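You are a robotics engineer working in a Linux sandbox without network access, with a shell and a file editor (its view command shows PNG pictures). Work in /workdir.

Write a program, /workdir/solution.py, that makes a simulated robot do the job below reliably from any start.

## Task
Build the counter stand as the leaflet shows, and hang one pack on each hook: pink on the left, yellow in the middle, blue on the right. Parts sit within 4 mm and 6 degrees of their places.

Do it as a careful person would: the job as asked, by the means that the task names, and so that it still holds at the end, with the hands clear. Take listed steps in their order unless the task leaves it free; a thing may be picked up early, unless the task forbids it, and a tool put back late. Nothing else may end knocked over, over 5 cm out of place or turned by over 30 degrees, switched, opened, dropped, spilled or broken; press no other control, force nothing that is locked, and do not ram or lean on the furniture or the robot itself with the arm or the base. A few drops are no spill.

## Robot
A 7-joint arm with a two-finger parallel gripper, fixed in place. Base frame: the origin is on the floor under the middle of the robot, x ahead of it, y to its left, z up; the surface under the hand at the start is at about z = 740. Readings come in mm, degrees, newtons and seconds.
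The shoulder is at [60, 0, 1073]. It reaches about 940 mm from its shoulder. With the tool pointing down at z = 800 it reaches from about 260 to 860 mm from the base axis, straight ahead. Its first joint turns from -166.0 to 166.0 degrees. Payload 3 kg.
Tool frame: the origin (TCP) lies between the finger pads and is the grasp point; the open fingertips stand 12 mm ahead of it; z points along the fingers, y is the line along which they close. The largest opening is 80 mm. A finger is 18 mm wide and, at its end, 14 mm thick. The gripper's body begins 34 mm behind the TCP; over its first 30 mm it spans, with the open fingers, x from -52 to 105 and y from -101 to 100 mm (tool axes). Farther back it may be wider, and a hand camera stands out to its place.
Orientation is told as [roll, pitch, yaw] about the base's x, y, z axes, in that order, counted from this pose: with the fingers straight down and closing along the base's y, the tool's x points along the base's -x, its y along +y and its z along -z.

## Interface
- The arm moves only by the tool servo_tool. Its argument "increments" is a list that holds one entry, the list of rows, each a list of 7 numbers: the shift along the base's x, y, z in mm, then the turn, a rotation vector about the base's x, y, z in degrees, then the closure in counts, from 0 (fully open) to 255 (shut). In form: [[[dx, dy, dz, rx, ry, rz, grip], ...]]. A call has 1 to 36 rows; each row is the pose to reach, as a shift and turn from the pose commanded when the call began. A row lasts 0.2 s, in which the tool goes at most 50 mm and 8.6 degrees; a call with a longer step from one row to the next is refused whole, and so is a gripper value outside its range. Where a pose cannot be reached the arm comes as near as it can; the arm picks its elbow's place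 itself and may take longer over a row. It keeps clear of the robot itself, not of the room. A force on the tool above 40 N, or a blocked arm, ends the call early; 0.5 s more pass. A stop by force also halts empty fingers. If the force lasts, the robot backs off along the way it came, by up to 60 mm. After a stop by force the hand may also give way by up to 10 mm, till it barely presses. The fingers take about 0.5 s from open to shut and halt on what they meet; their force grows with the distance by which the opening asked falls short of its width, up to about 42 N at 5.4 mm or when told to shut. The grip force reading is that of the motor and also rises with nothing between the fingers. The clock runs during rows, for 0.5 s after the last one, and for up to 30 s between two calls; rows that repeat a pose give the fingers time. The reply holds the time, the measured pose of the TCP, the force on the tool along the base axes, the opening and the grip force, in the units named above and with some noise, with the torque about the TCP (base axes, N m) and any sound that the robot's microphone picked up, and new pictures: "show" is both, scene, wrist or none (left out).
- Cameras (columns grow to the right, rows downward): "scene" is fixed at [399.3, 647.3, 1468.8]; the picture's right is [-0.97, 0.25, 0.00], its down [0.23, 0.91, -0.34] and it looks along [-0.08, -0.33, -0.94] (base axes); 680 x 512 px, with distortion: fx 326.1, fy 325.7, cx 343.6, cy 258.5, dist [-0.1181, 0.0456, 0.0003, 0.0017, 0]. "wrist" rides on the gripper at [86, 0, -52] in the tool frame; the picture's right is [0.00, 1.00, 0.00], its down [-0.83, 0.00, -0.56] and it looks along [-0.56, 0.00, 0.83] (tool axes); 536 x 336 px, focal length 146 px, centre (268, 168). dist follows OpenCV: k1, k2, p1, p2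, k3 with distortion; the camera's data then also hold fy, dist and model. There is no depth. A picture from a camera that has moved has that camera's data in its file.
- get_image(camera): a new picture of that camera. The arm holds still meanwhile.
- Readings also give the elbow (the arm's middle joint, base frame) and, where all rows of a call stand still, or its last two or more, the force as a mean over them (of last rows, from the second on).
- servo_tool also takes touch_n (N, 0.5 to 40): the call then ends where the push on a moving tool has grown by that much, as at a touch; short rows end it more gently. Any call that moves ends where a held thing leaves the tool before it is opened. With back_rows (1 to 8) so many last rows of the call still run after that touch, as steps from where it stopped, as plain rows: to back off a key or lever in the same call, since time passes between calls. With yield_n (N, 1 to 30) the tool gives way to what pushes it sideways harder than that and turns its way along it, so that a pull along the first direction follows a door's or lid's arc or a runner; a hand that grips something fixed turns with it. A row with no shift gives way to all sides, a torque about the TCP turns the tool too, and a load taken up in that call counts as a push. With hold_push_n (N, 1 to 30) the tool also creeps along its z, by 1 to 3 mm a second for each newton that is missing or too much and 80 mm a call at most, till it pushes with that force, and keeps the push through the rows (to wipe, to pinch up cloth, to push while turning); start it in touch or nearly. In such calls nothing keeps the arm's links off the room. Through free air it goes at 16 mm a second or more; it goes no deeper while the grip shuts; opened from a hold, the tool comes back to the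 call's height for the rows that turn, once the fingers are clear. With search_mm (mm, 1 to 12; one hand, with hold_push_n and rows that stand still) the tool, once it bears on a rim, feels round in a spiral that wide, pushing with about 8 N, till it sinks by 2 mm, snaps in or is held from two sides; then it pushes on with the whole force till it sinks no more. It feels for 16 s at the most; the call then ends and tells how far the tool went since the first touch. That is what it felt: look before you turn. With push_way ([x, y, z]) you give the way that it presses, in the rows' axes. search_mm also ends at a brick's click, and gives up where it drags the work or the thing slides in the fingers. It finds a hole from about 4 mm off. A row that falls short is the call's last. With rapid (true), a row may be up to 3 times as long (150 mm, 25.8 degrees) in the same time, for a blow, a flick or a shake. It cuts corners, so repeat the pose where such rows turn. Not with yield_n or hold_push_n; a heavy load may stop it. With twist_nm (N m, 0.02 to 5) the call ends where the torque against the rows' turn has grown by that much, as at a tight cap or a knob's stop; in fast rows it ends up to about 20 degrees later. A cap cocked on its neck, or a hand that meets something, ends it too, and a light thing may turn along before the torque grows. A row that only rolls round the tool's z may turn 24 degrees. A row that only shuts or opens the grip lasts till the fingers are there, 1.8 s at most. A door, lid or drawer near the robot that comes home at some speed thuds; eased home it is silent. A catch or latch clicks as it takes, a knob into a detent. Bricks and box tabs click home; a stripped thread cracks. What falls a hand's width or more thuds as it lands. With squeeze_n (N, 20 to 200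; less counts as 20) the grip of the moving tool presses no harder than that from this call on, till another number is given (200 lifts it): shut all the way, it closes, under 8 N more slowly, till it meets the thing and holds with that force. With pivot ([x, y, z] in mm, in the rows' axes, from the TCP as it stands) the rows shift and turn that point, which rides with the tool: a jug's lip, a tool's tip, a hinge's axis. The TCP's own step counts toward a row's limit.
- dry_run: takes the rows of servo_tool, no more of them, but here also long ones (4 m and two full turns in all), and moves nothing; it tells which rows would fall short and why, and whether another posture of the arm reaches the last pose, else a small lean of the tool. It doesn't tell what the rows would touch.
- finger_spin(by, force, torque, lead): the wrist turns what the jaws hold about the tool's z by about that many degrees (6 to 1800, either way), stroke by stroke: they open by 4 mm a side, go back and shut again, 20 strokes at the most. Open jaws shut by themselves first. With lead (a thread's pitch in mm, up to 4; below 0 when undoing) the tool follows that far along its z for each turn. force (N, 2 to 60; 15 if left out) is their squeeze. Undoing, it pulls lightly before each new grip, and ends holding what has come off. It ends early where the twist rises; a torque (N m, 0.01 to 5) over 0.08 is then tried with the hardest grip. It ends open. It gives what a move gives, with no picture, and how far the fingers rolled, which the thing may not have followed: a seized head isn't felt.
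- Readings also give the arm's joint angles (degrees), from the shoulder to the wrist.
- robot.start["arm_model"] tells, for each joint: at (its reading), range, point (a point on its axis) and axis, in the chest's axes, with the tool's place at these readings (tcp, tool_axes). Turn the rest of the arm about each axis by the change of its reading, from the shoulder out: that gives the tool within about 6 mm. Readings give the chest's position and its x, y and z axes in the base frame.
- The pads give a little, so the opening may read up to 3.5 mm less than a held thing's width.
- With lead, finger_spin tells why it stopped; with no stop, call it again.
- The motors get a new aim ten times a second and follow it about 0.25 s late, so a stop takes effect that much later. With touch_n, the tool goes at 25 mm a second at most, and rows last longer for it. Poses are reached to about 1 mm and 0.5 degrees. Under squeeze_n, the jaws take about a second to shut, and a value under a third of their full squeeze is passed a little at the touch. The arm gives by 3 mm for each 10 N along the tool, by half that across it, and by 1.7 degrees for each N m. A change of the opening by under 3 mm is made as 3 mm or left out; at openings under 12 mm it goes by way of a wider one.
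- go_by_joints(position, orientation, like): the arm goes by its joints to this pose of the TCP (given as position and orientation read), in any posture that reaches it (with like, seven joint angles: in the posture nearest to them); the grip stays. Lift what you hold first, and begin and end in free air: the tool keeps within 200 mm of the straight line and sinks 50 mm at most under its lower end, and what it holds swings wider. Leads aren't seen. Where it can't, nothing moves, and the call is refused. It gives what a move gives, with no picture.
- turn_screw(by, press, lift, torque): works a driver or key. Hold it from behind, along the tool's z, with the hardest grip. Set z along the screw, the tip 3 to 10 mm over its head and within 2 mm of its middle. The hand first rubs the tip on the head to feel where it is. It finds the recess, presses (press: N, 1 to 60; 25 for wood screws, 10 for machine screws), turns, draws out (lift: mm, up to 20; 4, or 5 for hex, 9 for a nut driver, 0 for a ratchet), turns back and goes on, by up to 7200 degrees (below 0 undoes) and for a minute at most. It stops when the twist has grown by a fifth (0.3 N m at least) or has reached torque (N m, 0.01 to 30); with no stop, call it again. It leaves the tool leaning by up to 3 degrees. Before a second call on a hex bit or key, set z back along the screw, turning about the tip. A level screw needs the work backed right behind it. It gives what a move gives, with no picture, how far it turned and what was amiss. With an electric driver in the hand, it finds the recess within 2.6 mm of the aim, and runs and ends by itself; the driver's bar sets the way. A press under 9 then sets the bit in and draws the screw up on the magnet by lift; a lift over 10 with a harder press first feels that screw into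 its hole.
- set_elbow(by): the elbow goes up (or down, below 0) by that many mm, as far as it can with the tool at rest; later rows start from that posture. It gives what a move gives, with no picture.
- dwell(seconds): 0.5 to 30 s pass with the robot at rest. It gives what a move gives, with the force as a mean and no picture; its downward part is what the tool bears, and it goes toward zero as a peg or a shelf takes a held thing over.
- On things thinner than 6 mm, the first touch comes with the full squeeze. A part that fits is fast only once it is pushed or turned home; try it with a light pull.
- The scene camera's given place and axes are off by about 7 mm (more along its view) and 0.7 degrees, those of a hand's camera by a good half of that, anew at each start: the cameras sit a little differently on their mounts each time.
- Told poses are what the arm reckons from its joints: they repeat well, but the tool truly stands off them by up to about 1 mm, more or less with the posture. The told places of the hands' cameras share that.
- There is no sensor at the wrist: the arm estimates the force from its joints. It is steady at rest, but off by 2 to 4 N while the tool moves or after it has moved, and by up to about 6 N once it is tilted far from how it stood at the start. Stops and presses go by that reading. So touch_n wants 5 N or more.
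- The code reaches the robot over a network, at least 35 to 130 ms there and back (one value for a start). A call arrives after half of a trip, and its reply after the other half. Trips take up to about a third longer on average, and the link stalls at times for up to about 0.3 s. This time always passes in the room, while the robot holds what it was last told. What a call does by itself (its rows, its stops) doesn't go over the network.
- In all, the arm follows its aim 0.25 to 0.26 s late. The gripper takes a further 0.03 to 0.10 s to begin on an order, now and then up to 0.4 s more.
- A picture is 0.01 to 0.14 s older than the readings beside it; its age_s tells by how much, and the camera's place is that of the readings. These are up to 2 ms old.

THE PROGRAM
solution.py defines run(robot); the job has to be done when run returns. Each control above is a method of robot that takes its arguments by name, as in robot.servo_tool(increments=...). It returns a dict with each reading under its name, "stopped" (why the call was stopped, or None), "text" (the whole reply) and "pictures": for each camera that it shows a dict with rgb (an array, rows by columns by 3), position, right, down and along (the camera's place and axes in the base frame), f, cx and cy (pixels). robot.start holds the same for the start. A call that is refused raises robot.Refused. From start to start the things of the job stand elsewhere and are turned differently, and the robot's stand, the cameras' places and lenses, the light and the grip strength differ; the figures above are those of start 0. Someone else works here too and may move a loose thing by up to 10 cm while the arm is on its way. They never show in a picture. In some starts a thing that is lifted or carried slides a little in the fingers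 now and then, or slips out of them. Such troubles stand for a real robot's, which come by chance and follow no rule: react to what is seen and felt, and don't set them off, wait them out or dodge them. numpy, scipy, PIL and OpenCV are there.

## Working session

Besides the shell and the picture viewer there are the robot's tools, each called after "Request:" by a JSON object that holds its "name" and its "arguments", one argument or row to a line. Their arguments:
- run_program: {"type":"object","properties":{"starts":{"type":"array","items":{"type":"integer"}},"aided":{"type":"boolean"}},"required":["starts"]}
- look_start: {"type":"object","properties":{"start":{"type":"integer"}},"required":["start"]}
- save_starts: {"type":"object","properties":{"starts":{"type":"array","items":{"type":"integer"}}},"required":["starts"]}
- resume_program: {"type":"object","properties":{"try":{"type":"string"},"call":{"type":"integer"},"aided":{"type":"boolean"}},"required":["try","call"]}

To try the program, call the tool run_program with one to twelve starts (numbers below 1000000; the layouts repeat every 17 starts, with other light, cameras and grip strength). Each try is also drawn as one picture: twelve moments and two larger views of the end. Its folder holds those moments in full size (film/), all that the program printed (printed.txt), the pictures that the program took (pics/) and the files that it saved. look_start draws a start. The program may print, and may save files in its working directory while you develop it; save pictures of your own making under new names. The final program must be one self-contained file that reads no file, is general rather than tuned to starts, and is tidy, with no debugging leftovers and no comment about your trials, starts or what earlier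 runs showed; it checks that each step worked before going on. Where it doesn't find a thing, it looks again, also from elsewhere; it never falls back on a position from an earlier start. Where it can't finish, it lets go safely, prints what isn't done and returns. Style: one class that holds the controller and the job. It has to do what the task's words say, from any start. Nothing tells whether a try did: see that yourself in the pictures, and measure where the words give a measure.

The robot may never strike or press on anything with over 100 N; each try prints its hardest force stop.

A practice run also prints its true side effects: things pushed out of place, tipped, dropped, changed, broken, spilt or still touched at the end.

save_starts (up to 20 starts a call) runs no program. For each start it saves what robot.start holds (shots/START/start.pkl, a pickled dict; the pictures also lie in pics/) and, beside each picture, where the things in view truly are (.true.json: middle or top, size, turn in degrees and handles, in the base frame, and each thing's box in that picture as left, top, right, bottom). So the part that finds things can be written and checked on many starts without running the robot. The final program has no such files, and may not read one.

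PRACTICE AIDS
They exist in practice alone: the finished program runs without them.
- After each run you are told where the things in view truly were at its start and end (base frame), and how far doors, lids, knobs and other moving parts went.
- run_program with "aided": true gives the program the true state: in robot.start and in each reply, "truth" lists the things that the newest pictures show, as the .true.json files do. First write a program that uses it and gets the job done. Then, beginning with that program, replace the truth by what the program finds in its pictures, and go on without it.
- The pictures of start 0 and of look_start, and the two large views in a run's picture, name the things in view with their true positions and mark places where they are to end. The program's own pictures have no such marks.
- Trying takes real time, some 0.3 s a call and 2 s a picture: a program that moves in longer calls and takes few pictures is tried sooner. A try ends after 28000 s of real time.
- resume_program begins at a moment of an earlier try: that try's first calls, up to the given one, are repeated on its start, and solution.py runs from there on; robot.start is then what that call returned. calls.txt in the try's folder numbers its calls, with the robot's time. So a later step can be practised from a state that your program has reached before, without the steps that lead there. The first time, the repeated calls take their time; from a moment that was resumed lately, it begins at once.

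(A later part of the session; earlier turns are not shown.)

Request:
{"name": "run_program", "arguments": {
  "starts": [323,325,328,329,334,335,338,339]
}}

```text
start 323: the program ran to its end; ended at 679 s after 324 calls; force stops 0; side effects: none; picture: runs/032_start323/film.png
truly, at the start (base frame, mm): stand upright middle [707.0, 282.0, 890.0], turned -45.0 degrees; stand upright middle [764.0, 226.0, 890.0], turned -45.0 degrees; notched bar middle [270.0, 531.0, 759.0], turned 45.0 degrees; display hook middle [622.0, 233.0, 781.0], turned -45.0 degrees; hair clip pack middle [581.0, 58.0, 794.0], turned -45.0 degrees; display hook middle [650.0, 204.0, 781.0], turned -45.0 degrees; hair band pack middle [638.0, 1.0, 794.0], turned -45.0 degrees; display hook middle [678.0, 176.0, 781.0], turned -45.0 degrees; hair pin pack middle [525.0, 114.0, 794.0], turned -45.0 degrees; notched bar middle [234.0, 566.0, 759.0], turned 45.0 degrees; display hook middle [707.0, 148.0, 781.0], turned -45.0 degrees; hair clip pack middle [679.0, 42.0, 794.0], turned -45.0 degrees; display hook middle [735.0, 119.0, 781.0], turned -45.0 degrees; hair band pack middle [566.0, 155.0, 794.0], turned -45.0 degrees; display hook middle [763.0, 91.0, 781.0], turned -45.0 degrees; hair pin pack middle [622.0, 99.0, 794.0], turned -45.0 degrees
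truly, at the end (base frame, mm): stand upright middle [384.0, 511.0, 896.0], turned -45.0 degrees; stand upright middle [582.0, 313.0, 896.0], turned -45.0 degrees; notched bar middle [479.0, 409.0, 858.0], turned -45.0 degrees; display hook middle [458.0, 388.0, 984.0], turned -45.0 degrees; hair clip pack middle [393.0, 445.0, 930.0], turned -45.0 degrees; display hook middle [459.0, 390.0, 862.0], turned -45.0 degrees; hair band pack middle [452.0, 385.0, 930.0], turned -45.0 degrees; display hook middle [519.0, 329.0, 862.0], turned -45.0 degrees; hair pin pack middle [514.0, 325.0, 930.0], turned -45.0 degrees; notched bar middle [477.0, 408.0, 980.0], turned -45.0 degrees; display hook middle [399.0, 449.0, 862.0], turned -45.0 degrees; hair clip pack middle [392.0, 446.0, 808.0], turned -45.0 degrees; display hook middle [397.0, 449.0, 984.0], turned -45.0 degrees; hair band pack middle [453.0, 385.0, 808.0], turned -45.0 degrees; display hook middle [518.0, 328.0, 984.0], turned -45.0 degrees; hair pin pack middle [515.0, 326.0, 808.0], turned -45.0 degrees
The stand is built and the packs hang on their hooks.
real 672 cpu 61 calls 325

start 325: the program ran to its end; ended at 713 s after 335 calls; force stops 0; side effects: none; picture: runs/032_start325/film.png
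truly, at the start (base frame, mm): stand upright middle [600.0, -300.0, 890.0], turned -90.0 degrees; stand upright middle [600.0, -380.0, 890.0], turned -90.0 degrees; notched bar middle [328.0, -39.0, 751.0], turned -81.0 degrees; display hook middle [504.0, -275.0, 781.0], turned -90.0 degrees; hair clip pack middle [352.0, -370.0, 794.0], turned -90.0 degrees; display hook middle [504.0, -315.0, 781.0], turned -90.0 degrees; hair band pack middle [352.0, -450.0, 794.0], turned -90.0 degrees; display hook middle [504.0, -355.0, 781.0], turned -90.0 degrees; hair pin pack middle [352.0, -290.0, 794.0], turned -90.0 degrees; notched bar middle [476.0, 455.0, 751.0], turned 153.0 degrees; display hook middle [504.0, -395.0, 781.0], turned -90.0 degrees; hair clip pack middle [410.0, -450.0, 794.0], turned -90.0 degrees; display hook middle [504.0, -435.0, 781.0], turned -90.0 degrees; hair band pack middle [410.0, -290.0, 794.0], turned -90.0 degrees; display hook middle [504.0, -475.0, 781.0], turned -90.0 degrees; hair pin pack middle [410.0, -370.0, 794.0], turned -90.0 degrees
truly, at the end (base frame, mm): stand upright middle [533.0, 90.0, 896.0], turned -90.0 degrees; stand upright middle [533.0, -190.0, 896.0], turned -90.0 degrees; notched bar middle [526.0, -51.0, 980.0], turned -90.0 degrees; display hook middle [498.0, -51.0, 984.0], turned -90.0 degrees; hair clip pack middle [492.0, 34.0, 930.0], turned -90.0 degrees; display hook middle [500.0, -49.0, 862.0], turned -90.0 degrees; hair band pack middle [493.0, -52.0, 930.0], turned -90.0 degrees; display hook middle [500.0, 36.0, 862.0], turned -90.0 degrees; hair pin pack middle [493.0, -137.0, 930.0], turned -90.0 degrees; notched bar middle [527.0, -49.0, 858.0], turned 90.0 degrees; display hook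 middle [498.0, 34.0, 984.0], turned -90.0 degrees; hair clip pack middle [495.0, 37.0, 808.0], turned -90.0 degrees; display hook middle [498.0, -136.0, 984.0], turned -90.0 degrees; hair band pack middle [495.0, -50.0, 808.0], turned -90.0 degrees; display hook middle [500.0, -135.0, 862.0], turned -90.0 degrees; hair pin pack middle [494.0, -135.0, 808.0], turned -90.0 degrees
The stand is built and the packs hang on their hooks.
real 669 cpu 61 calls 336

start 328: the program ran to its end; ended at 1455 s after 601 calls; force stops 0; side effects: none; picture: runs/032_start328/film.png
truly, at the start (base frame, mm): stand upright middle [672.0, 318.0, 890.0], turned -45.0 degrees; stand upright middle [728.0, 261.0, 890.0], turned -45.0 degrees; notched bar middle [234.0, 566.0, 759.0], turned 45.0 degrees; display hook middle [586.0, 268.0, 781.0], turned -45.0 degrees; hair clip pack middle [546.0, 93.0, 794.0], turned -45.0 degrees; display hook middle [615.0, 240.0, 781.0], turned -45.0 degrees; hair band pack middle [602.0, 37.0, 794.0], turned -45.0 degrees; display hook middle [643.0, 212.0, 781.0], turned -45.0 degrees; hair pin pack middle [489.0, 150.0, 794.0], turned -45.0 degrees; notched bar middle [199.0, 602.0, 759.0], turned 45.0 degrees; display hook middle [671.0, 183.0, 781.0], turned -45.0 degrees; hair clip pack middle [643.0, 78.0, 794.0], turned -45.0 degrees; display hook middle [699.0, 155.0, 781.0], turned -45.0 degrees; hair band pack middle [530.0, 191.0, 794.0], turned -45.0 degrees; display hook middle [728.0, 127.0, 781.0], turned -45.0 degrees; hair pin pack middle [587.0, 134.0, 794.0], turned -45.0 degrees
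truly, at the end (base frame, mm): stand upright middle [348.0, 547.0, 896.0], turned -45.0 degrees; stand upright middle [547.0, 349.0, 896.0], turned -45.0 degrees; notched bar middle [442.0, 443.0, 980.0], turned 135.0 degrees; display hook middle [423.0, 423.0, 984.0], turned -45.0 degrees; hair clip pack middle [358.0, 480.0, 930.0], turned -45.0 degrees; display hook middle [424.0, 424.0, 862.0], turned -45.0 degrees; hair band pack middle [418.0, 419.0, 930.0], turned -45.0 degrees; display hook middle [485.0, 364.0, 862.0], turned -45.0 degrees; hair pin pack middle [480.0, 360.0, 930.0], turned -45.0 degrees; notched bar middle [444.0, 443.0, 858.0], turned -45.0 degrees; display hook middle [364.0, 484.0, 862.0], turned -45.0 degrees; hair clip pack middle [361.0, 481.0, 808.0], turned -45.0 degrees; display hook middle [363.0, 484.0, 984.0], turned -45.0 degrees; hair band pack middle [420.0, 421.0, 808.0], turned 135.0 degrees; display hook middle [483.0, 363.0, 984.0], turned -45.0 degrees; hair pin pack middle [481.0, 360.0, 808.0], turned -45.0 degrees
The stand is built and the packs hang on their hooks.
real 1143 cpu 255 calls 602 #77 the bar slipped out of the fingers #361 the yellow slipped out of the fingers

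start 329: the program ran to its end; ended at 1065 s after 474 calls; force stops 0; side effects: none; picture: runs/032_start329/film.png
truly, at the start (base frame, mm): stand upright middle [742.0, 177.0, 890.0], turned -45.0 degrees; stand upright middle [799.0, 120.0, 890.0], turned -45.0 degrees; notched bar middle [292.0, 436.0, 759.0], turned 44.0 degrees; display hook middle [657.0, 127.0, 781.0], turned -45.0 degrees; hair clip pack middle [617.0, -48.0, 794.0], turned -45.0 degrees; display hook middle [685.0, 98.0, 781.0], turned -45.0 degrees; hair band pack middle [673.0, -105.0, 794.0], turned -45.0 degrees; display hook middle [714.0, 70.0, 781.0], turned -45.0 degrees; hair pin pack middle [560.0, 8.0, 794.0], turned -45.0 degrees; notched bar middle [178.0, 674.0, 751.0], turned -138.0 degrees; display hook middle [742.0, 42.0, 781.0], turned -45.0 degrees; hair clip pack middle [714.0, -64.0, 794.0], turned -45.0 degrees; display hook middle [770.0, 14.0, 781.0], turned -45.0 degrees; hair band pack middle [601.0, 50.0, 794.0], turned -45.0 degrees; display hook middle [798.0, -15.0, 781.0], turned -45.0 degrees; hair pin pack middle [658.0, -7.0, 794.0], turned -45.0 degrees
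truly, at the end (base frame, mm): stand upright middle [419.0, 405.0, 896.0], turned -45.0 degrees; stand upright middle [617.0, 207.0, 896.0], turned -45.0 degrees; notched bar middle [513.0, 301.0, 980.0], turned -45.0 degrees; display hook middle [494.0, 281.0, 984.0], turned -45.0 degrees; hair clip pack middle [431.0, 338.0, 930.0], turned -45.0 degrees; display hook middle [434.0, 342.0, 984.0], turned -45.0 degrees; hair band pack middle [490.0, 277.0, 930.0], turned -45.0 degrees; display hook middle [555.0, 223.0, 862.0], turned -45.0 degrees; hair pin pack middle [551.0, 218.0, 930.0], turned -45.0 degrees; notched bar middle [514.0, 302.0, 858.0], turned 135.0 degrees; display hook middle [434.0, 343.0, 862.0], turned -45.0 degrees; hair clip pack middle [430.0, 339.0, 808.0], turned -45.0 degrees; display hook middle [494.0, 283.0, 862.0], turned -45.0 degrees; hair band pack middle [490.0, 281.0, 808.0], turned -45.0 degrees; display hook middle [554.0, 221.0, 984.0], turned -45.0 degrees; hair pin pack middle [550.0, 219.0, 808.0], turned -45.0 degrees
The stand is built and the packs hang on their hooks.
real 935 cpu 101 calls 475

start 334: the program ran to its end; ended at 1426 s after 635 calls; force stops 0; side effects: none; picture: runs/032_start334/film.png
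truly, at the start (base frame, mm): stand upright middle [742.0, 176.0, 890.0], turned -45.0 degrees; stand upright middle [799.0, 120.0, 890.0], turned -45.0 degrees; notched bar middle [305.0, 425.0, 759.0], turned 45.0 degrees; display hook middle [657.0, 127.0, 781.0], turned -45.0 degrees; hair clip pack middle [617.0, -48.0, 794.0], turned -45.0 degrees; display hook middle [685.0, 98.0, 781.0], turned -45.0 degrees; hair band pack middle [673.0, -105.0, 794.0], turned -45.0 degrees; display hook middle [714.0, 70.0, 781.0], turned -45.0 degrees; hair pin pack middle [560.0, 8.0, 794.0], turned -45.0 degrees; notched bar middle [270.0, 460.0, 759.0], turned 45.0 degrees; display hook middle [742.0, 42.0, 781.0], turned -45.0 degrees; hair clip pack middle [714.0, -64.0, 794.0], turned -45.0 degrees; display hook middle [770.0, 13.0, 781.0], turned -45.0 degrees; hair band pack middle [601.0, 49.0, 794.0], turned -45.0 degrees; display hook middle [798.0, -15.0, 781.0], turned -45.0 degrees; hair pin pack middle [658.0, -7.0, 794.0], turned -45.0 degrees
truly, at the end (base frame, mm): stand upright middle [419.0, 405.0, 896.0], turned -45.0 degrees; stand upright middle [617.0, 207.0, 896.0], turned -45.0 degrees; notched bar middle [515.0, 302.0, 858.0], turned -45.0 degrees; display hook middle [494.0, 281.0, 984.0], turned -45.0 degrees; hair clip pack middle [431.0, 338.0, 930.0], turned -45.0 degrees; display hook middle [434.0, 341.0, 984.0], turned -45.0 degrees; hair band pack middle [489.0, 278.0, 930.0], turned -42.0 degrees; display hook middle [556.0, 222.0, 862.0], turned -45.0 degrees; hair pin pack middle [550.0, 217.0, 930.0], turned -48.0 degrees; notched bar middle [513.0, 301.0, 980.0], turned -45.0 degrees; display hook middle [435.0, 343.0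, 862.0], turned -45.0 degrees; hair clip pack middle [429.0, 339.0, 808.0], turned -44.0 degrees; display hook middle [496.0, 282.0, 862.0], turned -45.0 degrees; hair band pack middle [491.0, 278.0, 808.0], turned -45.0 degrees; display hook middle [554.0, 221.0, 984.0], turned -45.0 degrees; hair pin pack middle [551.0, 217.0, 808.0], turned -45.0 degrees
The stand is built and the packs hang on their hooks.
real 1165 cpu 179 calls 636 #59 there is no free way #120 the strip slipped out of the fingers #164 the strip slipped out of the fingers #406 the hook slipped out of the fingers

start 335: the program ran to its end; ended at 823 s after 384 calls; force stops 0; side effects: none; picture: runs/032_start335/film.png
truly, at the start (base frame, mm): stand upright middle [813.0, 247.0, 890.0], turned -45.0 degrees; stand upright middle [870.0, 191.0, 890.0], turned -45.0 degrees; notched bar middle [571.0, 503.0, 756.0], turned -44.0 degrees; display hook middle [728.0, 197.0, 781.0], turned -45.0 degrees; hair clip pack middle [687.0, 23.0, 794.0], turned -45.0 degrees; display hook middle [756.0, 169.0, 781.0], turned -45.0 degrees; hair band pack middle [744.0, -34.0, 794.0], turned -45.0 degrees; display hook middle [784.0, 141.0, 781.0], turned -45.0 degrees; hair pin pack middle [631.0, 79.0, 794.0], turned -45.0 degrees; notched bar middle [340.0, 531.0, 759.0], turned 45.0 degrees; display hook middle [813.0, 113.0, 781.0], turned -45.0 degrees; hair clip pack middle [785.0, 7.0, 794.0], turned -45.0 degrees; display hook middle [841.0, 84.0, 781.0], turned -45.0 degrees; hair band pack middle [672.0, 120.0, 794.0], turned -45.0 degrees; display hook middle [869.0, 56.0, 781.0], turned -45.0 degrees; hair pin pack middle [728.0, 64.0, 794.0], turned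 -45.0 degrees
truly, at the end (base frame, mm): stand upright middle [490.0, 476.0, 896.0], turned -45.0 degrees; stand upright middle [689.0, 279.0, 896.0], turned -45.0 degrees; notched bar middle [586.0, 373.0, 858.0], turned 135.0 degrees; display hook middle [505.0, 412.0, 984.0], turned -45.0 degrees; hair clip pack middle [502.0, 408.0, 930.0], turned -45.0 degrees; display hook middle [506.0, 413.0, 862.0], turned -45.0 degrees; hair band pack middle [562.0, 348.0, 930.0], turned -45.0 degrees; display hook middle [627.0, 293.0, 862.0], turned -45.0 degrees; hair pin pack middle [623.0, 289.0, 930.0], turned -45.0 degrees; notched bar middle [585.0, 371.0, 980.0], turned -45.0 degrees; display hook middle [567.0, 353.0, 862.0], turned -45.0 degrees; hair clip pack middle [502.0, 410.0, 808.0], turned -45.0 degrees; display hook middle [626.0, 292.0, 984.0], turned -45.0 degrees; hair band pack middle [563.0, 348.0, 808.0], turned -44.0 degrees; display hook middle [566.0, 352.0, 984.0], turned -45.0 degrees; hair pin pack middle [624.0, 289.0, 808.0], turned -45.0 degrees
The stand is built and the packs hang on their hooks.
real 812 cpu 83 calls 385

start 338: the program ran to its end; ended at 710 s after 328 calls; force stops 0; side effects: none; picture: runs/032_start338/film.png
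truly, at the start (base frame, mm): stand upright middle [813.0, 247.0, 890.0], turned -45.0 degrees; stand upright middle [870.0, 191.0, 890.0], turned -45.0 degrees; notched bar middle [375.0, 496.0, 759.0], turned 45.0 degrees; display hook middle [728.0, 197.0, 781.0], turned -45.0 degrees; hair clip pack middle [687.0, 23.0, 794.0], turned -45.0 degrees; display hook middle [756.0, 169.0, 781.0], turned -45.0 degrees; hair band pack middle [744.0, -34.0, 794.0], turned -45.0 degrees; display hook middle [784.0, 141.0, 781.0], turned -45.0 degrees; hair pin pack middle [631.0, 79.0, 794.0], turned -45.0 degrees; notched bar middle [193.0, 689.0, 751.0], turned 57.0 degrees; display hook middle [813.0, 113.0, 781.0], turned -45.0 degrees; hair clip pack middle [785.0, 7.0, 794.0], turned -45.0 degrees; display hook middle [841.0, 84.0, 781.0], turned -45.0 degrees; hair band pack middle [672.0, 120.0, 794.0], turned -45.0 degrees; display hook middle [869.0, 56.0, 781.0], turned -45.0 degrees; hair pin pack middle [728.0, 64.0, 794.0], turned -45.0 degrees
truly, at the end (base frame, mm): stand upright middle [490.0, 476.0, 896.0], turned -45.0 degrees; stand upright middle [689.0, 279.0, 896.0], turned -45.0 degrees; notched bar middle [585.0, 374.0, 858.0], turned -45.0 degrees; display hook middle [504.0, 413.0, 984.0], turned -45.0 degrees; hair clip pack middle [501.0, 411.0, 930.0], turned -46.0 degrees; display hook middle [506.0, 414.0, 862.0], turned -45.0 degrees; hair band pack middle [562.0, 350.0, 930.0], turned -45.0 degrees; display hook middle [627.0, 295.0, 862.0], turned -45.0 degrees; hair pin pack middle [622.0, 290.0, 930.0], turned -45.0 degrees; notched bar middle [584.0, 373.0, 980.0], turned -45.0 degrees; display hook middle [566.0, 354.0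, 862.0], turned -45.0 degrees; hair clip pack middle [502.0, 410.0, 808.0], turned -45.0 degrees; display hook middle [626.0, 293.0, 984.0], turned -45.0 degrees; hair band pack middle [563.0, 351.0, 808.0], turned -45.0 degrees; display hook middle [565.0, 353.0, 984.0], turned -45.0 degrees; hair pin pack middle [623.0, 291.0, 808.0], turned -45.0 degrees
The stand is built and the packs hang on their hooks.
real 676 cpu 62 calls 329

start 339: the program ran to its end; ended at 1908 s after 794 calls; force stops 0; side effects: none; picture: runs/032_start339/film.png
truly, at the start (base frame, mm): stand upright middle [742.0, 247.0, 890.0], turned -45.0 degrees; stand upright middle [799.0, 191.0, 890.0], turned -45.0 degrees; notched bar middle [381.0, 526.0, 751.0], turned 48.0 degrees; display hook middle [657.0, 197.0, 781.0], turned -45.0 degrees; hair clip pack middle [617.0, 23.0, 794.0], turned -45.0 degrees; display hook middle [685.0, 169.0, 781.0], turned -45.0 degrees; hair band pack middle [673.0, -34.0, 794.0], turned -45.0 degrees; display hook middle [714.0, 141.0, 781.0], turned -45.0 degrees; hair pin pack middle [560.0, 79.0, 794.0], turned -45.0 degrees; notched bar middle [279.0, 517.0, 759.0], turned 46.0 degrees; display hook middle [742.0, 112.0, 781.0], turned -45.0 degrees; hair clip pack middle [714.0, 7.0, 794.0], turned -45.0 degrees; display hook middle [770.0, 84.0, 781.0], turned -45.0 degrees; hair band pack middle [601.0, 120.0, 794.0], turned -45.0 degrees; display hook middle [798.0, 56.0, 781.0], turned -45.0 degrees; hair pin pack middle [658.0, 63.0, 794.0], turned -45.0 degrees
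truly, at the end (base frame, mm): stand upright middle [419.0, 476.0, 896.0], turned -45.0 degrees; stand upright middle [617.0, 278.0, 896.0], turned -45.0 degrees; notched bar middle [515.0, 372.0, 858.0], turned -45.0 degrees; display hook middle [434.0, 412.0, 984.0], turned -45.0 degrees; hair clip pack middle [430.0, 408.0, 930.0], turned -45.0 degrees; display hook middle [554.0, 292.0, 984.0], turned -45.0 degrees; hair band pack middle [491.0, 348.0, 930.0], turned -45.0 degrees; display hook middle [556.0, 293.0, 862.0], turned -45.0 degrees; hair pin pack middle [551.0, 288.0, 930.0], turned -45.0 degrees; notched bar middle [513.0, 372.0, 980.0], turned -45.0 degrees; display hook middle [435.0, 413.0, 862.0], turned -45.0 degrees; hair clip pack middle [431.0, 410.0, 808.0], turned -45.0 degrees; display hook middle [496.0, 353.0, 862.0], turned -45.0 degrees; hair band pack middle [492.0, 349.0, 808.0], turned -45.0 degrees; display hook middle [494.0, 352.0, 984.0], turned -45.0 degrees; hair pin pack middle [552.0, 289.0, 808.0], turned -45.0 degrees
The stand is built and the packs hang on their hooks.
real 1437 cpu 351 calls 795 #30 the fingers met something on their way to the bar #116 the fingers met something on their way to the bar #160 the bar slipped out of the fingers #205 the fingers met something on their way to the bar #248 the fingers met something on their way to the bar #349 the bar slipped out of the fingers #443 the hook slipped out of the fingers #567 the fingers met something on their way to the hook
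```

```bash
cd /workdir/dev; cat ev.sh; ls /workdir; ./ev.sh 32 339 150 | grep -v '^ search\|^LOCATE' | cut -c1-220 | head -150
```

```text
#!/bin/bash
# ev.sh RUN START : the events of a run, without the plain takes and puts
grep -v '^  #\|^    fit\|^    gauge\|^    [a-z]* 0\.\|^SURVEY\|^DOUBT\|^PUT' /workdir/runs/$(printf %03d $1)_start$2/log.txt | grep -v '^TAKE.*[0-9]  *$' | sed 's/  */ /g; s/, /,/g; s/\.[0-9] / /g; s/\.[0-9]\]/]/g; s/\. / /g; s/\.\]/]/g; s/\[ /[/g; s/ \]/]/g; s/-0\b/0/g; s/\(w [0-9]*\)\.[0-9]*/\1/; s/truth-est/err/; s/ from call / #/' | cut -c1-${3:-130}
dev
pics
runs
shots
solution.py
src
start0
v
MISHAP the fingers met something on their way to the bar
FOUND bar 0.98 [0 203 -1 0 0 -87]
TAKE bar [0 203 -1 0 0 -87] tool [-67 200 16 0 0 -177] w 8 roll 0 cost 12 astray
MISHAP the fingers met something on their way to the bar
FOUND bar 0.96 [0 203 -1 0 1 92]
TAKE bar [0 203 -1 0 -1 -87] tool [55 206 23 -1 0 2] w 8 roll 11 cost 11 astray
MISHAP the bar slipped out of the fingers
FOUND bar 0.83 [1 198 -1 0 1 93]
TAKE bar [1 198 -1 0 -1 -86] tool [-66 194 16 1 0 -176] w 8 roll 0 cost 16 astray
MISHAP the fingers met something on their way to the bar
FOUND bar 0.96 [0 197 -1 0 0 93]
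TAKE bar [0 197 -1 0 0 -86] tool [55 201 22 0 0 3] w 8 roll 17 cost 17 astray
MISHAP the fingers met something on their way to the bar
FOUND bar 0.98 [1 197 -1 0 1 93]
DRAG bar [1 197 -1 0 -1 -86] tool [-43 223 15 0 0 -90] by [17 -10] strain 6 cost -2 PUSH
FOUND bar 0.97 [1 197 -1 0 1 93]
DRAG bar [1 197 -1 0 -1 -86] tool [-66 193 32 0 0 180] by [-77 -20] strain 4 cost 13 
FOUND bar 0.81 [-75 177 -1 0 0 93]
TAKE bar [-75 177 -1 0 0 -86] tool [-130 173 23 0 0 -176] w 8 roll -6 cost 6 astray
MISHAP the bar slipped out of the fingers
FOUND bar 0.92 [-77 175 -1 0 0 92]
TAKE bar [-77 175 -1 0 0 -87] tool [-131 172 23 0 0 -177] w 8 roll 0 cost 5 astray
MISHAP the hook slipped out of the fingers
FOUND hook 0.70 [-84 -247 9 89 17 54]
TAKE hook [-84 -247 9 89 17 54] tool [-83 -246 15 0 6 54] w 36 roll 0 cost 27 astray
MISHAP the fingers met something on their way to the hook
FOUND hook 0.91 [-84 -247 9 89 16 53]
DRAG hook [-84 -247 9 89 16 53] tool [-102 -216 20 0 15 -150] by [40 -69] strain 10 cost 1 PUSH
FOUND hook 0.92 [-84 -248 9 89 16 53]
DRAG hook [-84 -248 9 89 16 53] tool [-91 -291 20 0 15 30] by [0 20] strain 14 cost -2 PUSH
FOUND hook 0.89 [-82 -246 9 88 15 54]
TAKE hook [-82 -246 9 88 15 54] tool [-81 -244 19 -1 4 54] w 36 roll 0 cost 39 astray
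SETDOWN hook [2 137 307 90 0 -60]
FOUND hook 0.90 [3 137 307 90 0 -59]
TAKE hook [3 137 307 90 0 -59] tool [-8 130 312 172 89 23] w 15 roll 0 cost 5 astray
real 1437 cpu 351
```

```bash
cd /workdir/dev; grep -n 'MISHAP the fingers met' -B8 -A3 ../runs/032_start339/log.txt | cut -c1-220 | head -120; grep -n 'met something' ../src/*.py
```

```text
46-TAKE bar [  0.  203.2  -0.9   0.1   0.3 -87.3] tool [ 22.  204.1  23.6   0.3  -0.1   2.7] w 8.0 roll 0 cost 5.3  
47-  #26 73s move [ 21.4 203.9  75.8   0.5   0.1   2.7] F [0.2, 2.9, 0.2] op 24.3 q3 6 q4 107 q6 37
48-  #27 photo
49-    fit bar 0.93 [  0.  204.1  -1.    0.1   2.2 -87.3] moved [ 0.   0.9 -0.1  1.9  0.1  0. ] 
50-  #28 74s feel [ 21.6 202.8  63.2   1.9  -0.2   2.8] F [-0.7, 1.0, 1.7] op 24.3 q3 7 q4 107 q6 35
51-  #29 78s feel [ 23.  203.8  29.4   2.3   0.2   2.7] F [-1.6, 1.0, 2.1] op 24.3 q3 7 q4 105 q6 33 stopped in row 15: the force on the tool changed by as much as was asked; the commanded pose now lies on the row's line
52-  #30 81s feel [ 23.2 202.1  81.2   2.2   0.2   2.7] F [-1.1, 1.5, 0.8] op 24.3 q3 8 q4 107 q6 37
53-DOUBT bar [  0.  204.1  -1.    0.1   2.2 -87.3]
54:MISHAP the fingers met something on their way to the bar
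55-LOCATE bar from call 31
56-  #31 84s move [-97.5 203.7 226.6  -0.2 -19.9   0.1] F [-1.6, 1.4, -1.6] op 24.3 q3 6 q4 144 q6 19
57-  #32 photo
--
157-  #111 243s move [-115.1  171.8  279.8   -0.9    0.9  162.9] F [-0.2, 0.2, -0.5] op 24.3 q3 2 q4 133 q6 51
158-  #112 246s move [ -67.1  199.2   69.3   -0.2   -0.  -177.3] F [-0.5, 1.3, 1.4] op 24.3 q3 -1 q4 127 q6 27
159-  #113 photo
160-    fit bar 0.86 [  0.4 203.2  -1.1  -0.1   0.6  92.7] moved [-0.  -0.2  0.1 -1.  -0.  -0. ] 
161-  #114 247s feel [ -67.5  200.3   56.6    0.5    0.1 -177.4] F [-1.6, -0.6, 0.3] op 24.3 q3 -2 q4 126 q6 26
162-  #115 251s feel [ -66.   200.4   20.3    0.4    0.1 -177.4] F [-2.7, -1.3, 3.2] op 24.3 q3 -2 q4 124 q6 22 stopped in row 15: the force on the tool changed by as much as was asked; the commanded pose now lies on the
163-  #116 254s feel [ -66.   201.2   72.4    0.5    0.1 -177.4] F [-1.0, 0.0, -1.0] op 24.3 q3 -2 q4 126 q6 28
164-DOUBT bar [  0.4 203.2  -1.1  -0.1   0.6  92.7]
165:MISHAP the fingers met something on their way to the bar
166-LOCATE bar from call 117
167-  #117 260s move [ 84.3 154.2 226.6  -0.1 -19.9 150.3] F [-2.0, 0.4, 3.4] op 24.3 q3 -7 q4 68 q6 86
168-  #118 photo
--
265-  #200 432s move [ -66.5  195.2   68.2    1.1    0.1 -176.7] F [-1.7, 0.3, 2.5] op 23.9 q3 -28 q4 126 q6 30
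266-  #201 433s set_elbow [ -66.4  195.2   68.3    1.1    0.1 -176.7] F [-1.2, 0.3, 3.6] op 23.9 q3 -22 q4 126 q6 29 out of reach, approached as far as the arm can: row 1
267-  #202 photo
268-    fit bar 0.91 [  1.  198.   -1.3  -0.1   1.4  93.4] moved [-0.   0.1  0.2 -0.3  0.   0. ] 
269-  #203 435s feel [ -66.5  194.9   56.5    1.1    0.1 -176.7] F [-1.1, 0.4, 2.4] op 23.9 q3 -20 q4 126 q6 28
270-  #204 438s feel [ -66.7  195.9   20.9    1.8    0.1 -176.7] F [-1.1, -0.4, 1.4] op 23.9 q3 -18 q4 124 q6 24 stopped in row 15: the force on the tool changed by as much as was asked; the commanded pose now lies on th
271-  #205 442s feel [ -66.6  197.3   73.     1.8    0.1 -176.7] F [-1.9, -0.2, 1.0] op 23.9 q3 -20 q4 126 q6 29
272-DOUBT bar [  1.  198.   -1.3  -0.1   1.4  93.4]
273:MISHAP the fingers met something on their way to the bar
274-LOCATE bar from call 206
275-  #206 448s move [ 84.5 149.6 226.    0.1 -20.1 149.9] F [-1.3, 1.4, 0.0] op 23.9 q3 -29 q4 67 q6 90
276-  #207 449s set_elbow [ 84.4 149.5 226.4   0.1 -20.  149.9] F [-1.5, 0.2, 3.2] op 23.9 q3 -22 q4 68 q6 88 out of reach, approached as far as the arm can: row 1
--
318-TAKE bar [  0.9 197.9  -1.7   0.1  -0.9 -86.7] tool [ 55.8 201.5  22.9  -0.9  -0.1   3.3] w 8.0 roll 17 cost 17.2  astray
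319-  #244 545s move [ 54.6 218.   72.4 -17.9   0.2   3. ] F [-1.4, -2.8, -0.9] op 27.0 q3 -6 q4 92 q6 50
320-  #245 photo
321-    fit bar 0.91 [  1.  197.9  -1.6  -0.2   0.8  93.4] moved [ 0.1 -0.   0.2  0.1 -0.1  0. ] 
322-  #246 547s feel [ 55.1 214.1  60.9 -17.9  -0.5   3.6] F [-0.9, -1.7, -0.1] op 27.0 q3 -6 q4 93 q6 48
323-  #247 550s feel [ 56.  202.2  28.  -17.6  -0.1   3.5] F [0.7, -1.0, 1.9] op 27.0 q3 -6 q4 92 q6 45 stopped in row 14: the force on the tool changed by as much as was asked; the commanded pose now lies on the row's l
324-  #248 554s feel [ 54.9 218.   77.2 -17.6  -0.1   3.5] F [-0.9, -2.7, -2.0] op 27.0 q3 -5 q4 93 q6 50
325-DOUBT bar [  1.  197.9  -1.6  -0.2   0.8  93.4]
326:MISHAP the fingers met something on their way to the bar
327-LOCATE bar from call 249
328-  #249 558s move [-96.3 199.1 227.6  -0.1 -19.9  -0. ] F [-1.9, 0.2, -0.8] op 27.0 q3 -2 q4 144 q6 19
329-  #250 photo
--
730-TAKE hook [ -84.9 -247.5    9.4   89.3   17.9   54.4] tool [ -83.7 -246.9   15.6   -0.6    6.9   54.5] w 36.300000000000004 roll 0 cost 27.2  astray
731-  #563 1314s move [ -80.  -241.7   67.5   -0.2    7.    54.7] F [-2.9, 0.9, -0.5] op 52.4 q3 6 q4 115 q6 34
732-  #564 photo
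733-    fit hook 0.81 [ -84.7 -247.5    9.6   88.9   17.2   53.7] moved [ 0.1  0.   0.2  0.3 -0.8 -0.5] 
734-  #565 1316s feel [ -81.4 -243.2   56.1   -1.3    6.    54. ] F [-2.1, 0.6, 1.7] op 52.4 q3 6 q4 116 q6 32
735-  #566 1320s feel [ -83.2 -246.8   21.2   -1.2    6.    54. ] F [-2.4, -0.4, 1.0] op 52.4 q3 5 q4 114 q6 28 stopped in row 15: the force on the tool changed by as much as was asked; the commanded pose now lies on the
736-  #567 1323s feel [ -81.  -241.8   73.5   -1.3    6.    54. ] F [0.1, -0.6, -1.5] op 52.4 q3 7 q4 116 q6 33
737-DOUBT hook [ -84.7 -247.5    9.6   88.9   17.2   53.7]
738:MISHAP the fingers met something on their way to the hook
739-LOCATE hook from call 568
740-  #568 1326s move [ -99.8 -367.4  218.3    0.1  -20.1   90.1] F [-3.1, 2.0, 1.7] op 52.4 q3 21 q4 86 q6 75
741-  #569 1327s set_elbow [ -99.9 -367.6  218.5    0.   -20.    90.1] F [-2.9, 2.0, 1.4] op 52.4 q3 21 q4 86 q6 74 out of reach, approached as far as the arm can: row 1
../src/e_job.py:408:            self._abandon(thing, f"the fingers met something on their way to the {thing.name}")
```

```bash
cd /workdir/dev; for s in 323 325 328 329 334 335 338; do echo "== $s"; ./ev.sh 32 $s 150 | grep -v '^ search\|^LOCATE' | cut -c1-150; done
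```

```text
== 323
real 672 cpu 61
== 325
real 669 cpu 61
== 328
MISHAP the bar slipped out of the fingers
FOUND bar 0.80 [-101 272 12 23 88 -67]
DRAG bar [-101 272 12 23 88 -67] tool [-118 255 30 0 15 90] by [20 -77] strain 7 cost 11 
FOUND bar 0.92 [-99 267 12 15 87 -74]
DRAG bar [-99 267 12 15 87 -74] tool [12 223 21 0 -15 -60] by [-43 11] strain 7 cost 12 PUSH
FOUND bar 0.93 [-103 270 12 23 88 -65]
DRAG bar [-103 270 12 23 88 -65] tool [-120 259 28 0 0 90] by [-11 -43] strain 6 cost 18 
FOUND bar 0.92 [-103 267 12 16 87 -73]
DRAG bar [-103 267 12 16 87 -73] tool [74 251 21 0 15 90] by [-80 0] strain 7 cost 20 PUSH
FOUND bar 0.80 [-124 267 12 18 87 -71]
DRAG bar [-124 267 12 18 87 -71] tool [-302 262 21 0 15 -90] by [130 0] strain 6 cost 17 PUSH
FOUND bar 0.84 [-78 269 14 -152 89 118]
MISHAP the yellow slipped out of the fingers
FOUND yellow 0 [-165 -102 31 -90 0 180]
TAKE yellow [-165 -102 31 90 0 0] tool [-165 -173 59 0 0 90] w 2 roll 0 cost 24 astray
SETDOWN yellow [37 140 305 29 -90 -29]
FOUND yellow 0 [36 140 305 -175 -89 176]
TAKE yellow [36 140 305 175 89 -3] tool [-56 161 304 -90 0 90] w 2 roll 0 cost 8 astray
TAKE bar [-78 269 14 152 -89 -61] tool [-119 258 26 0 -22 -178] w 22 roll 0 cost 8 astray
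real 1143 cpu 255
== 329
SETDOWN bar [-210 10 0 0 0 0]
FOUND bar 0.81 [-211 10 -1 0 3 0]
TAKE bar [-211 10 -1 0 3 0] tool [-209 -11 23 -3 0 -89] w 8 roll 0 cost 4 astray
FOUND yellow 0 [-44 2 21 0 -1 0]
FOUND yellow 0 [-47 0 142 0 -1 0]
real 935 cpu 101
== 334
SETDOWN header [180 -140 0 0 0 30]
NOWAY [-80 384 114 0 0 0] [180 -139 96 0 0 120]
NOWAY [-150 0 400 0 0 0] [180 -139 96 0 0 120]
MISHAP there is no free way
SETDOWN header [-180 10 0 0 0 0]
FOUND header 0.96 [-180 9 0 171 89 171]
FOUND strip 1.11 [-89 357 8 0 0 -87]
TAKE strip [-89 357 8 0 0 -87] tool [-59 358 38 0 0 -177] w 3 roll 0 cost 0 astray
MISHAP the strip slipped out of the fingers
FOUND strip 0.97 [-89 343 8 0 70 91]
TAKE strip [-89 343 8 0 -70 -89] tool [-89 358 23 1 0 0] w 35 roll 0 cost 12 sink astray
SETDOWN strip [18 -140 299 27 -89 -27]
MISHAP the strip slipped out of the fingers
FOUND strip 0.97 [-123 -104 59 -81 67 -104]
TAKE strip [-123 -104 59 81 -67 76] tool [-89 -67 55 0 22 68] w 34 roll 0 cost 14 sink astray
SETDOWN strip [9 154 299 73 -89 -13]
FOUND strip 1.16 [8 155 299 20 -89 40]
TAKE strip [8 155 299 20 -89 40] tool [-32 143 299 89 0 -29] w 3 roll 0 cost 0 astray
MISHAP the hook slipped out of the fingers
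FOUND hook 0.65 [-128 -106 11 83 0 -90]
TAKE hook [-128 -106 11 83 0 -90] tool [-137 -106 22 0 -4 0] w 15 roll 0 cost 24 astray
SETDOWN hook [2 137 306 90 0 -60]
FOUND hook 0.81 [2 137 306 91 0 -59]
TAKE hook [2 137 306 91 0 -59] tool [-9 130 311 157 88 7] w 15 roll 0 cost 4 astray
DRAG header [-180 9 0 -171 -89 -8] tool [-144 -34 17 0 30 180] by [-69 -40] strain 15 cost -2 
FOUND header 0.97 [-249 -30 1 -152 -89 -27]
TAKE header [-249 -30 1 -152 -89 -27] tool [-215 -75 15 0 0 -89] w 68 roll 0 cost 30 sink astray
real 1165 cpu 179
== 335
SETDOWN bar [-210 10 0 0 0 0]
FOUND bar 0.86 [-209 9 0 0 -1 0]
TAKE bar [-209 9 0 0 -1 0] tool [-210 -12 23 1 0 -90] w 8 roll 0 cost 2 astray
FOUND header 0.74 [-2 -1 270 0 1 -179]
real 812 cpu 83
== 338
real 676 cpu 62
```

```bash
cd /workdir/dev; sed -n 365,440p ../src/e_job.py; grep -n 'def _feel' -A45 ../src/d_motion.py
```

```text
        strain = min([HOPELESS, *(move.strain + 4 * len(self.snags) for move in moves)])
        leaning = transform(thing.pose, thing.shape.corners)[:, 2].max() > CLUTTER + PLATES
        if fallen and strain > STRAINED * (1 + leaning):
            drag = self._drag_move(thing)
            if drag and drag.strain + 7 * len(self.dragged) < strain - 5:
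                return drag
        return min(moves, key=lambda move: move.cost + 10 * (move.stop is not None), default=None)

    def _choose(self, place):
        """The next move for a place.  Stray parts go first; hooks for the right side come from the right."""
        goal, loose = self._goal(place), self._loose(place.name)
        strays, ready = ([thing for thing in loose if thing.astray == astray] for astray in (True, False))
        side = -1 if goal[1, 3] < -20 and place.name == "hook" else 1
        for things, plan in [(strays, self._easy_move), (ready, partial(self._direct_move, usual=True)),
                             (ready, self._easy_move), (loose, self._clearing_move),
                             (strays, lambda thing, _: self._stopover_move(thing) or self._drag_move(thing))]:
            if moves := [move for thing in things if (move := plan(thing, goal))]:
                return min(moves, key=lambda move: move.cost + side * norm(move.thing.pose[:2, 3] * (3, 1)) / 80)
        place.tries += 4
        for thing in loose:
            self._doubt(thing)
        raise RuntimeError(f"no {place.name} can be taken")

    # ------------------------------------------------------------------ handling

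    def _bring(self, goal):
        if not self._travel(goal):
            raise RuntimeError("there is no free way")

    def _grasp(self, move):
        """Looks at a part from just above, and grips it."""
        thing, grasp = move.thing, move.grasp
        thing.origin = thing.pose = thing.pose @ pose(rz=move.flip)
        rolled = grasp.pose @ pose(rx=move.roll)
        self.snags.append((thing.pose @ rolled, grasp.width))
        self.opening = opening_for(thing, grasp.width, move.roll)
        self._bring(thing.pose @ rolled @ BACK)
        spread = (3, 3, 3, 2, 2, 2) if thing.astray else (3, 3, 1, 0.5, 1, 2)
        if not self._measure(thing, [self._photo()], spread, earlier=thing.views):
            self.snags.pop()
            raise RuntimeError(f"the {thing.name} is no longer where it was")
        tool = thing.pose @ rolled
        if not (self._feel(tool @ pose(z=-40)) and self._feel(tool, 3)):
            self._abandon(thing, f"the fingers met something on their way to the {thing.name}")
        if grasp.sink:
            self._feel(tool @ pose(z=grasp.sink), 1)
            self._run([self.tool @ pose(z=-0.4)], 1)
        self._set_opening(0, squeeze_n=20 if grasp.width > 30 else 200)
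        if not max(0.4 * grasp.width, 0.95 * grasp.width - 3.5) < self.reply["opening"] < grasp.width + 2:
            self._set_opening(opening_for(thing, grasp.width, move.roll))
            self._abandon(thing, f"the fingers missed the {thing.name}")
        off = difference(np.eye(4), inv(self.tool) @ tool)
        self.held, self.held_width = thing, grasp.width
        self.grip = from_twist(off * (1, 0, 1, 0, 1, 0)) @ inv(grasp.pose)

    def _take(self, move):
        """Grips a part and lifts it."""
        self._grasp(move)
        tool, snags, self.snags = self.tool, self.snags, []
        if not self._run([LIFT @ tool], 8, touch_n=25):
            self.snags = snags
            self._run([tool], 4, touch_n=12)
            self._release()
            self._doubt(move.thing)
            raise RuntimeError(f"the {move.thing.name} did not come free")

    def _drag(self, move):
        """Drags a part with the shut fingers: they push it from behind, or they press on it."""
        thing, self.opening = move.thing, 0
        self.dragged.append(middle_of(thing)[:3, 3] + move.shift)
        self._bring(move.tool @ BACK)
        self._doubt(thing)
        arrived = self._feel(move.tool @ pose(z=-15))
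        if arrived and move.run_up:
            if not self._run([move.tool], 1.5, touch_n=8):
                self._run([self.tool @ pose(z=-1.5)], 2)
193:    def _feel(self, goal, stride=5):
194-        """Moves slowly, stops at a touch, and tells whether the tool got there or nearly."""
195-        return self._run([goal], stride, touch_n=8) or norm(self.tool[:3, 3] - goal[:3, 3]) < 2.5
196-
197-    def _set_opening(self, opening, **options):
198-        self.opening = opening
199-        self._servo(np.array([self.tool] * 3), **options)
200-
201-    def _raise_elbow(self):
202-        elbow = self._chain(self._posture(self.tool[None]))[1][0, 3]
203-        if norm(transform(self.frame, elbow[None]) - self.reply["elbow"]) > 35:
204-            self.reply = self.robot.set_elbow(by=100)
205-
206-    def _go(self, corners, **options):
207-        """Moves through free air, and tells whether the arm could reach every pose."""
208-        reached = self._run(corners, 30 if self.held else 42, **options)
209-        if self.reply["stopped"]:
210-            raise RuntimeError("the arm was stopped on its way")
211-        self._raise_elbow()
212-        return reached
213-
214-    def _withdraw(self, goal):
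215-        """Goes to a pose high before the stand, or at least out of a tight spot."""
216-        if corners := self._plan(goal):
217-            self.ways_in = []
218-            self._go(corners)
219-        else:
220-            self._go(self._way_out(), touch_n=12)
221-
222-    def _untwist(self):
223-        """Brings the shoulder's joints back to their plain posture, high over all things."""
224-        self._withdraw(ALOFT)
225-        place, joints = self.frame @ ALOFT @ DOWN, self.reply["joint angles"]
226-        angles = Rotation.from_matrix(place[:3, :3]).as_euler("xyz", degrees=True)
227-        stages = np.linspace(joints, self._posture(ALOFT[None])[0], 2 + int(abs(joints[2]) / 50))
228-        for stage in stages[1:] if self.tool[2, 3] > HOME[2, 3] else ():
229-            self.reply = self.robot.go_by_joints(position=place[:3, 3].tolist(), orientation=angles.tolist(),
230-                                                 like=stage.tolist())
231-
232-    def _travel(self, goal):
233-        """Goes to a pose, if need be by way of a point high before the stand; tells whether there is a free way."""
234-        for _ in range(3):
235-            if abs(self.reply["joint angles"][2]) > TWISTED and not self.held:
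236-                self._attempt(self._untwist)
237-            if corners := self._plan(goal):
238-                self.ways_in.append([self.tool, *corners])
```

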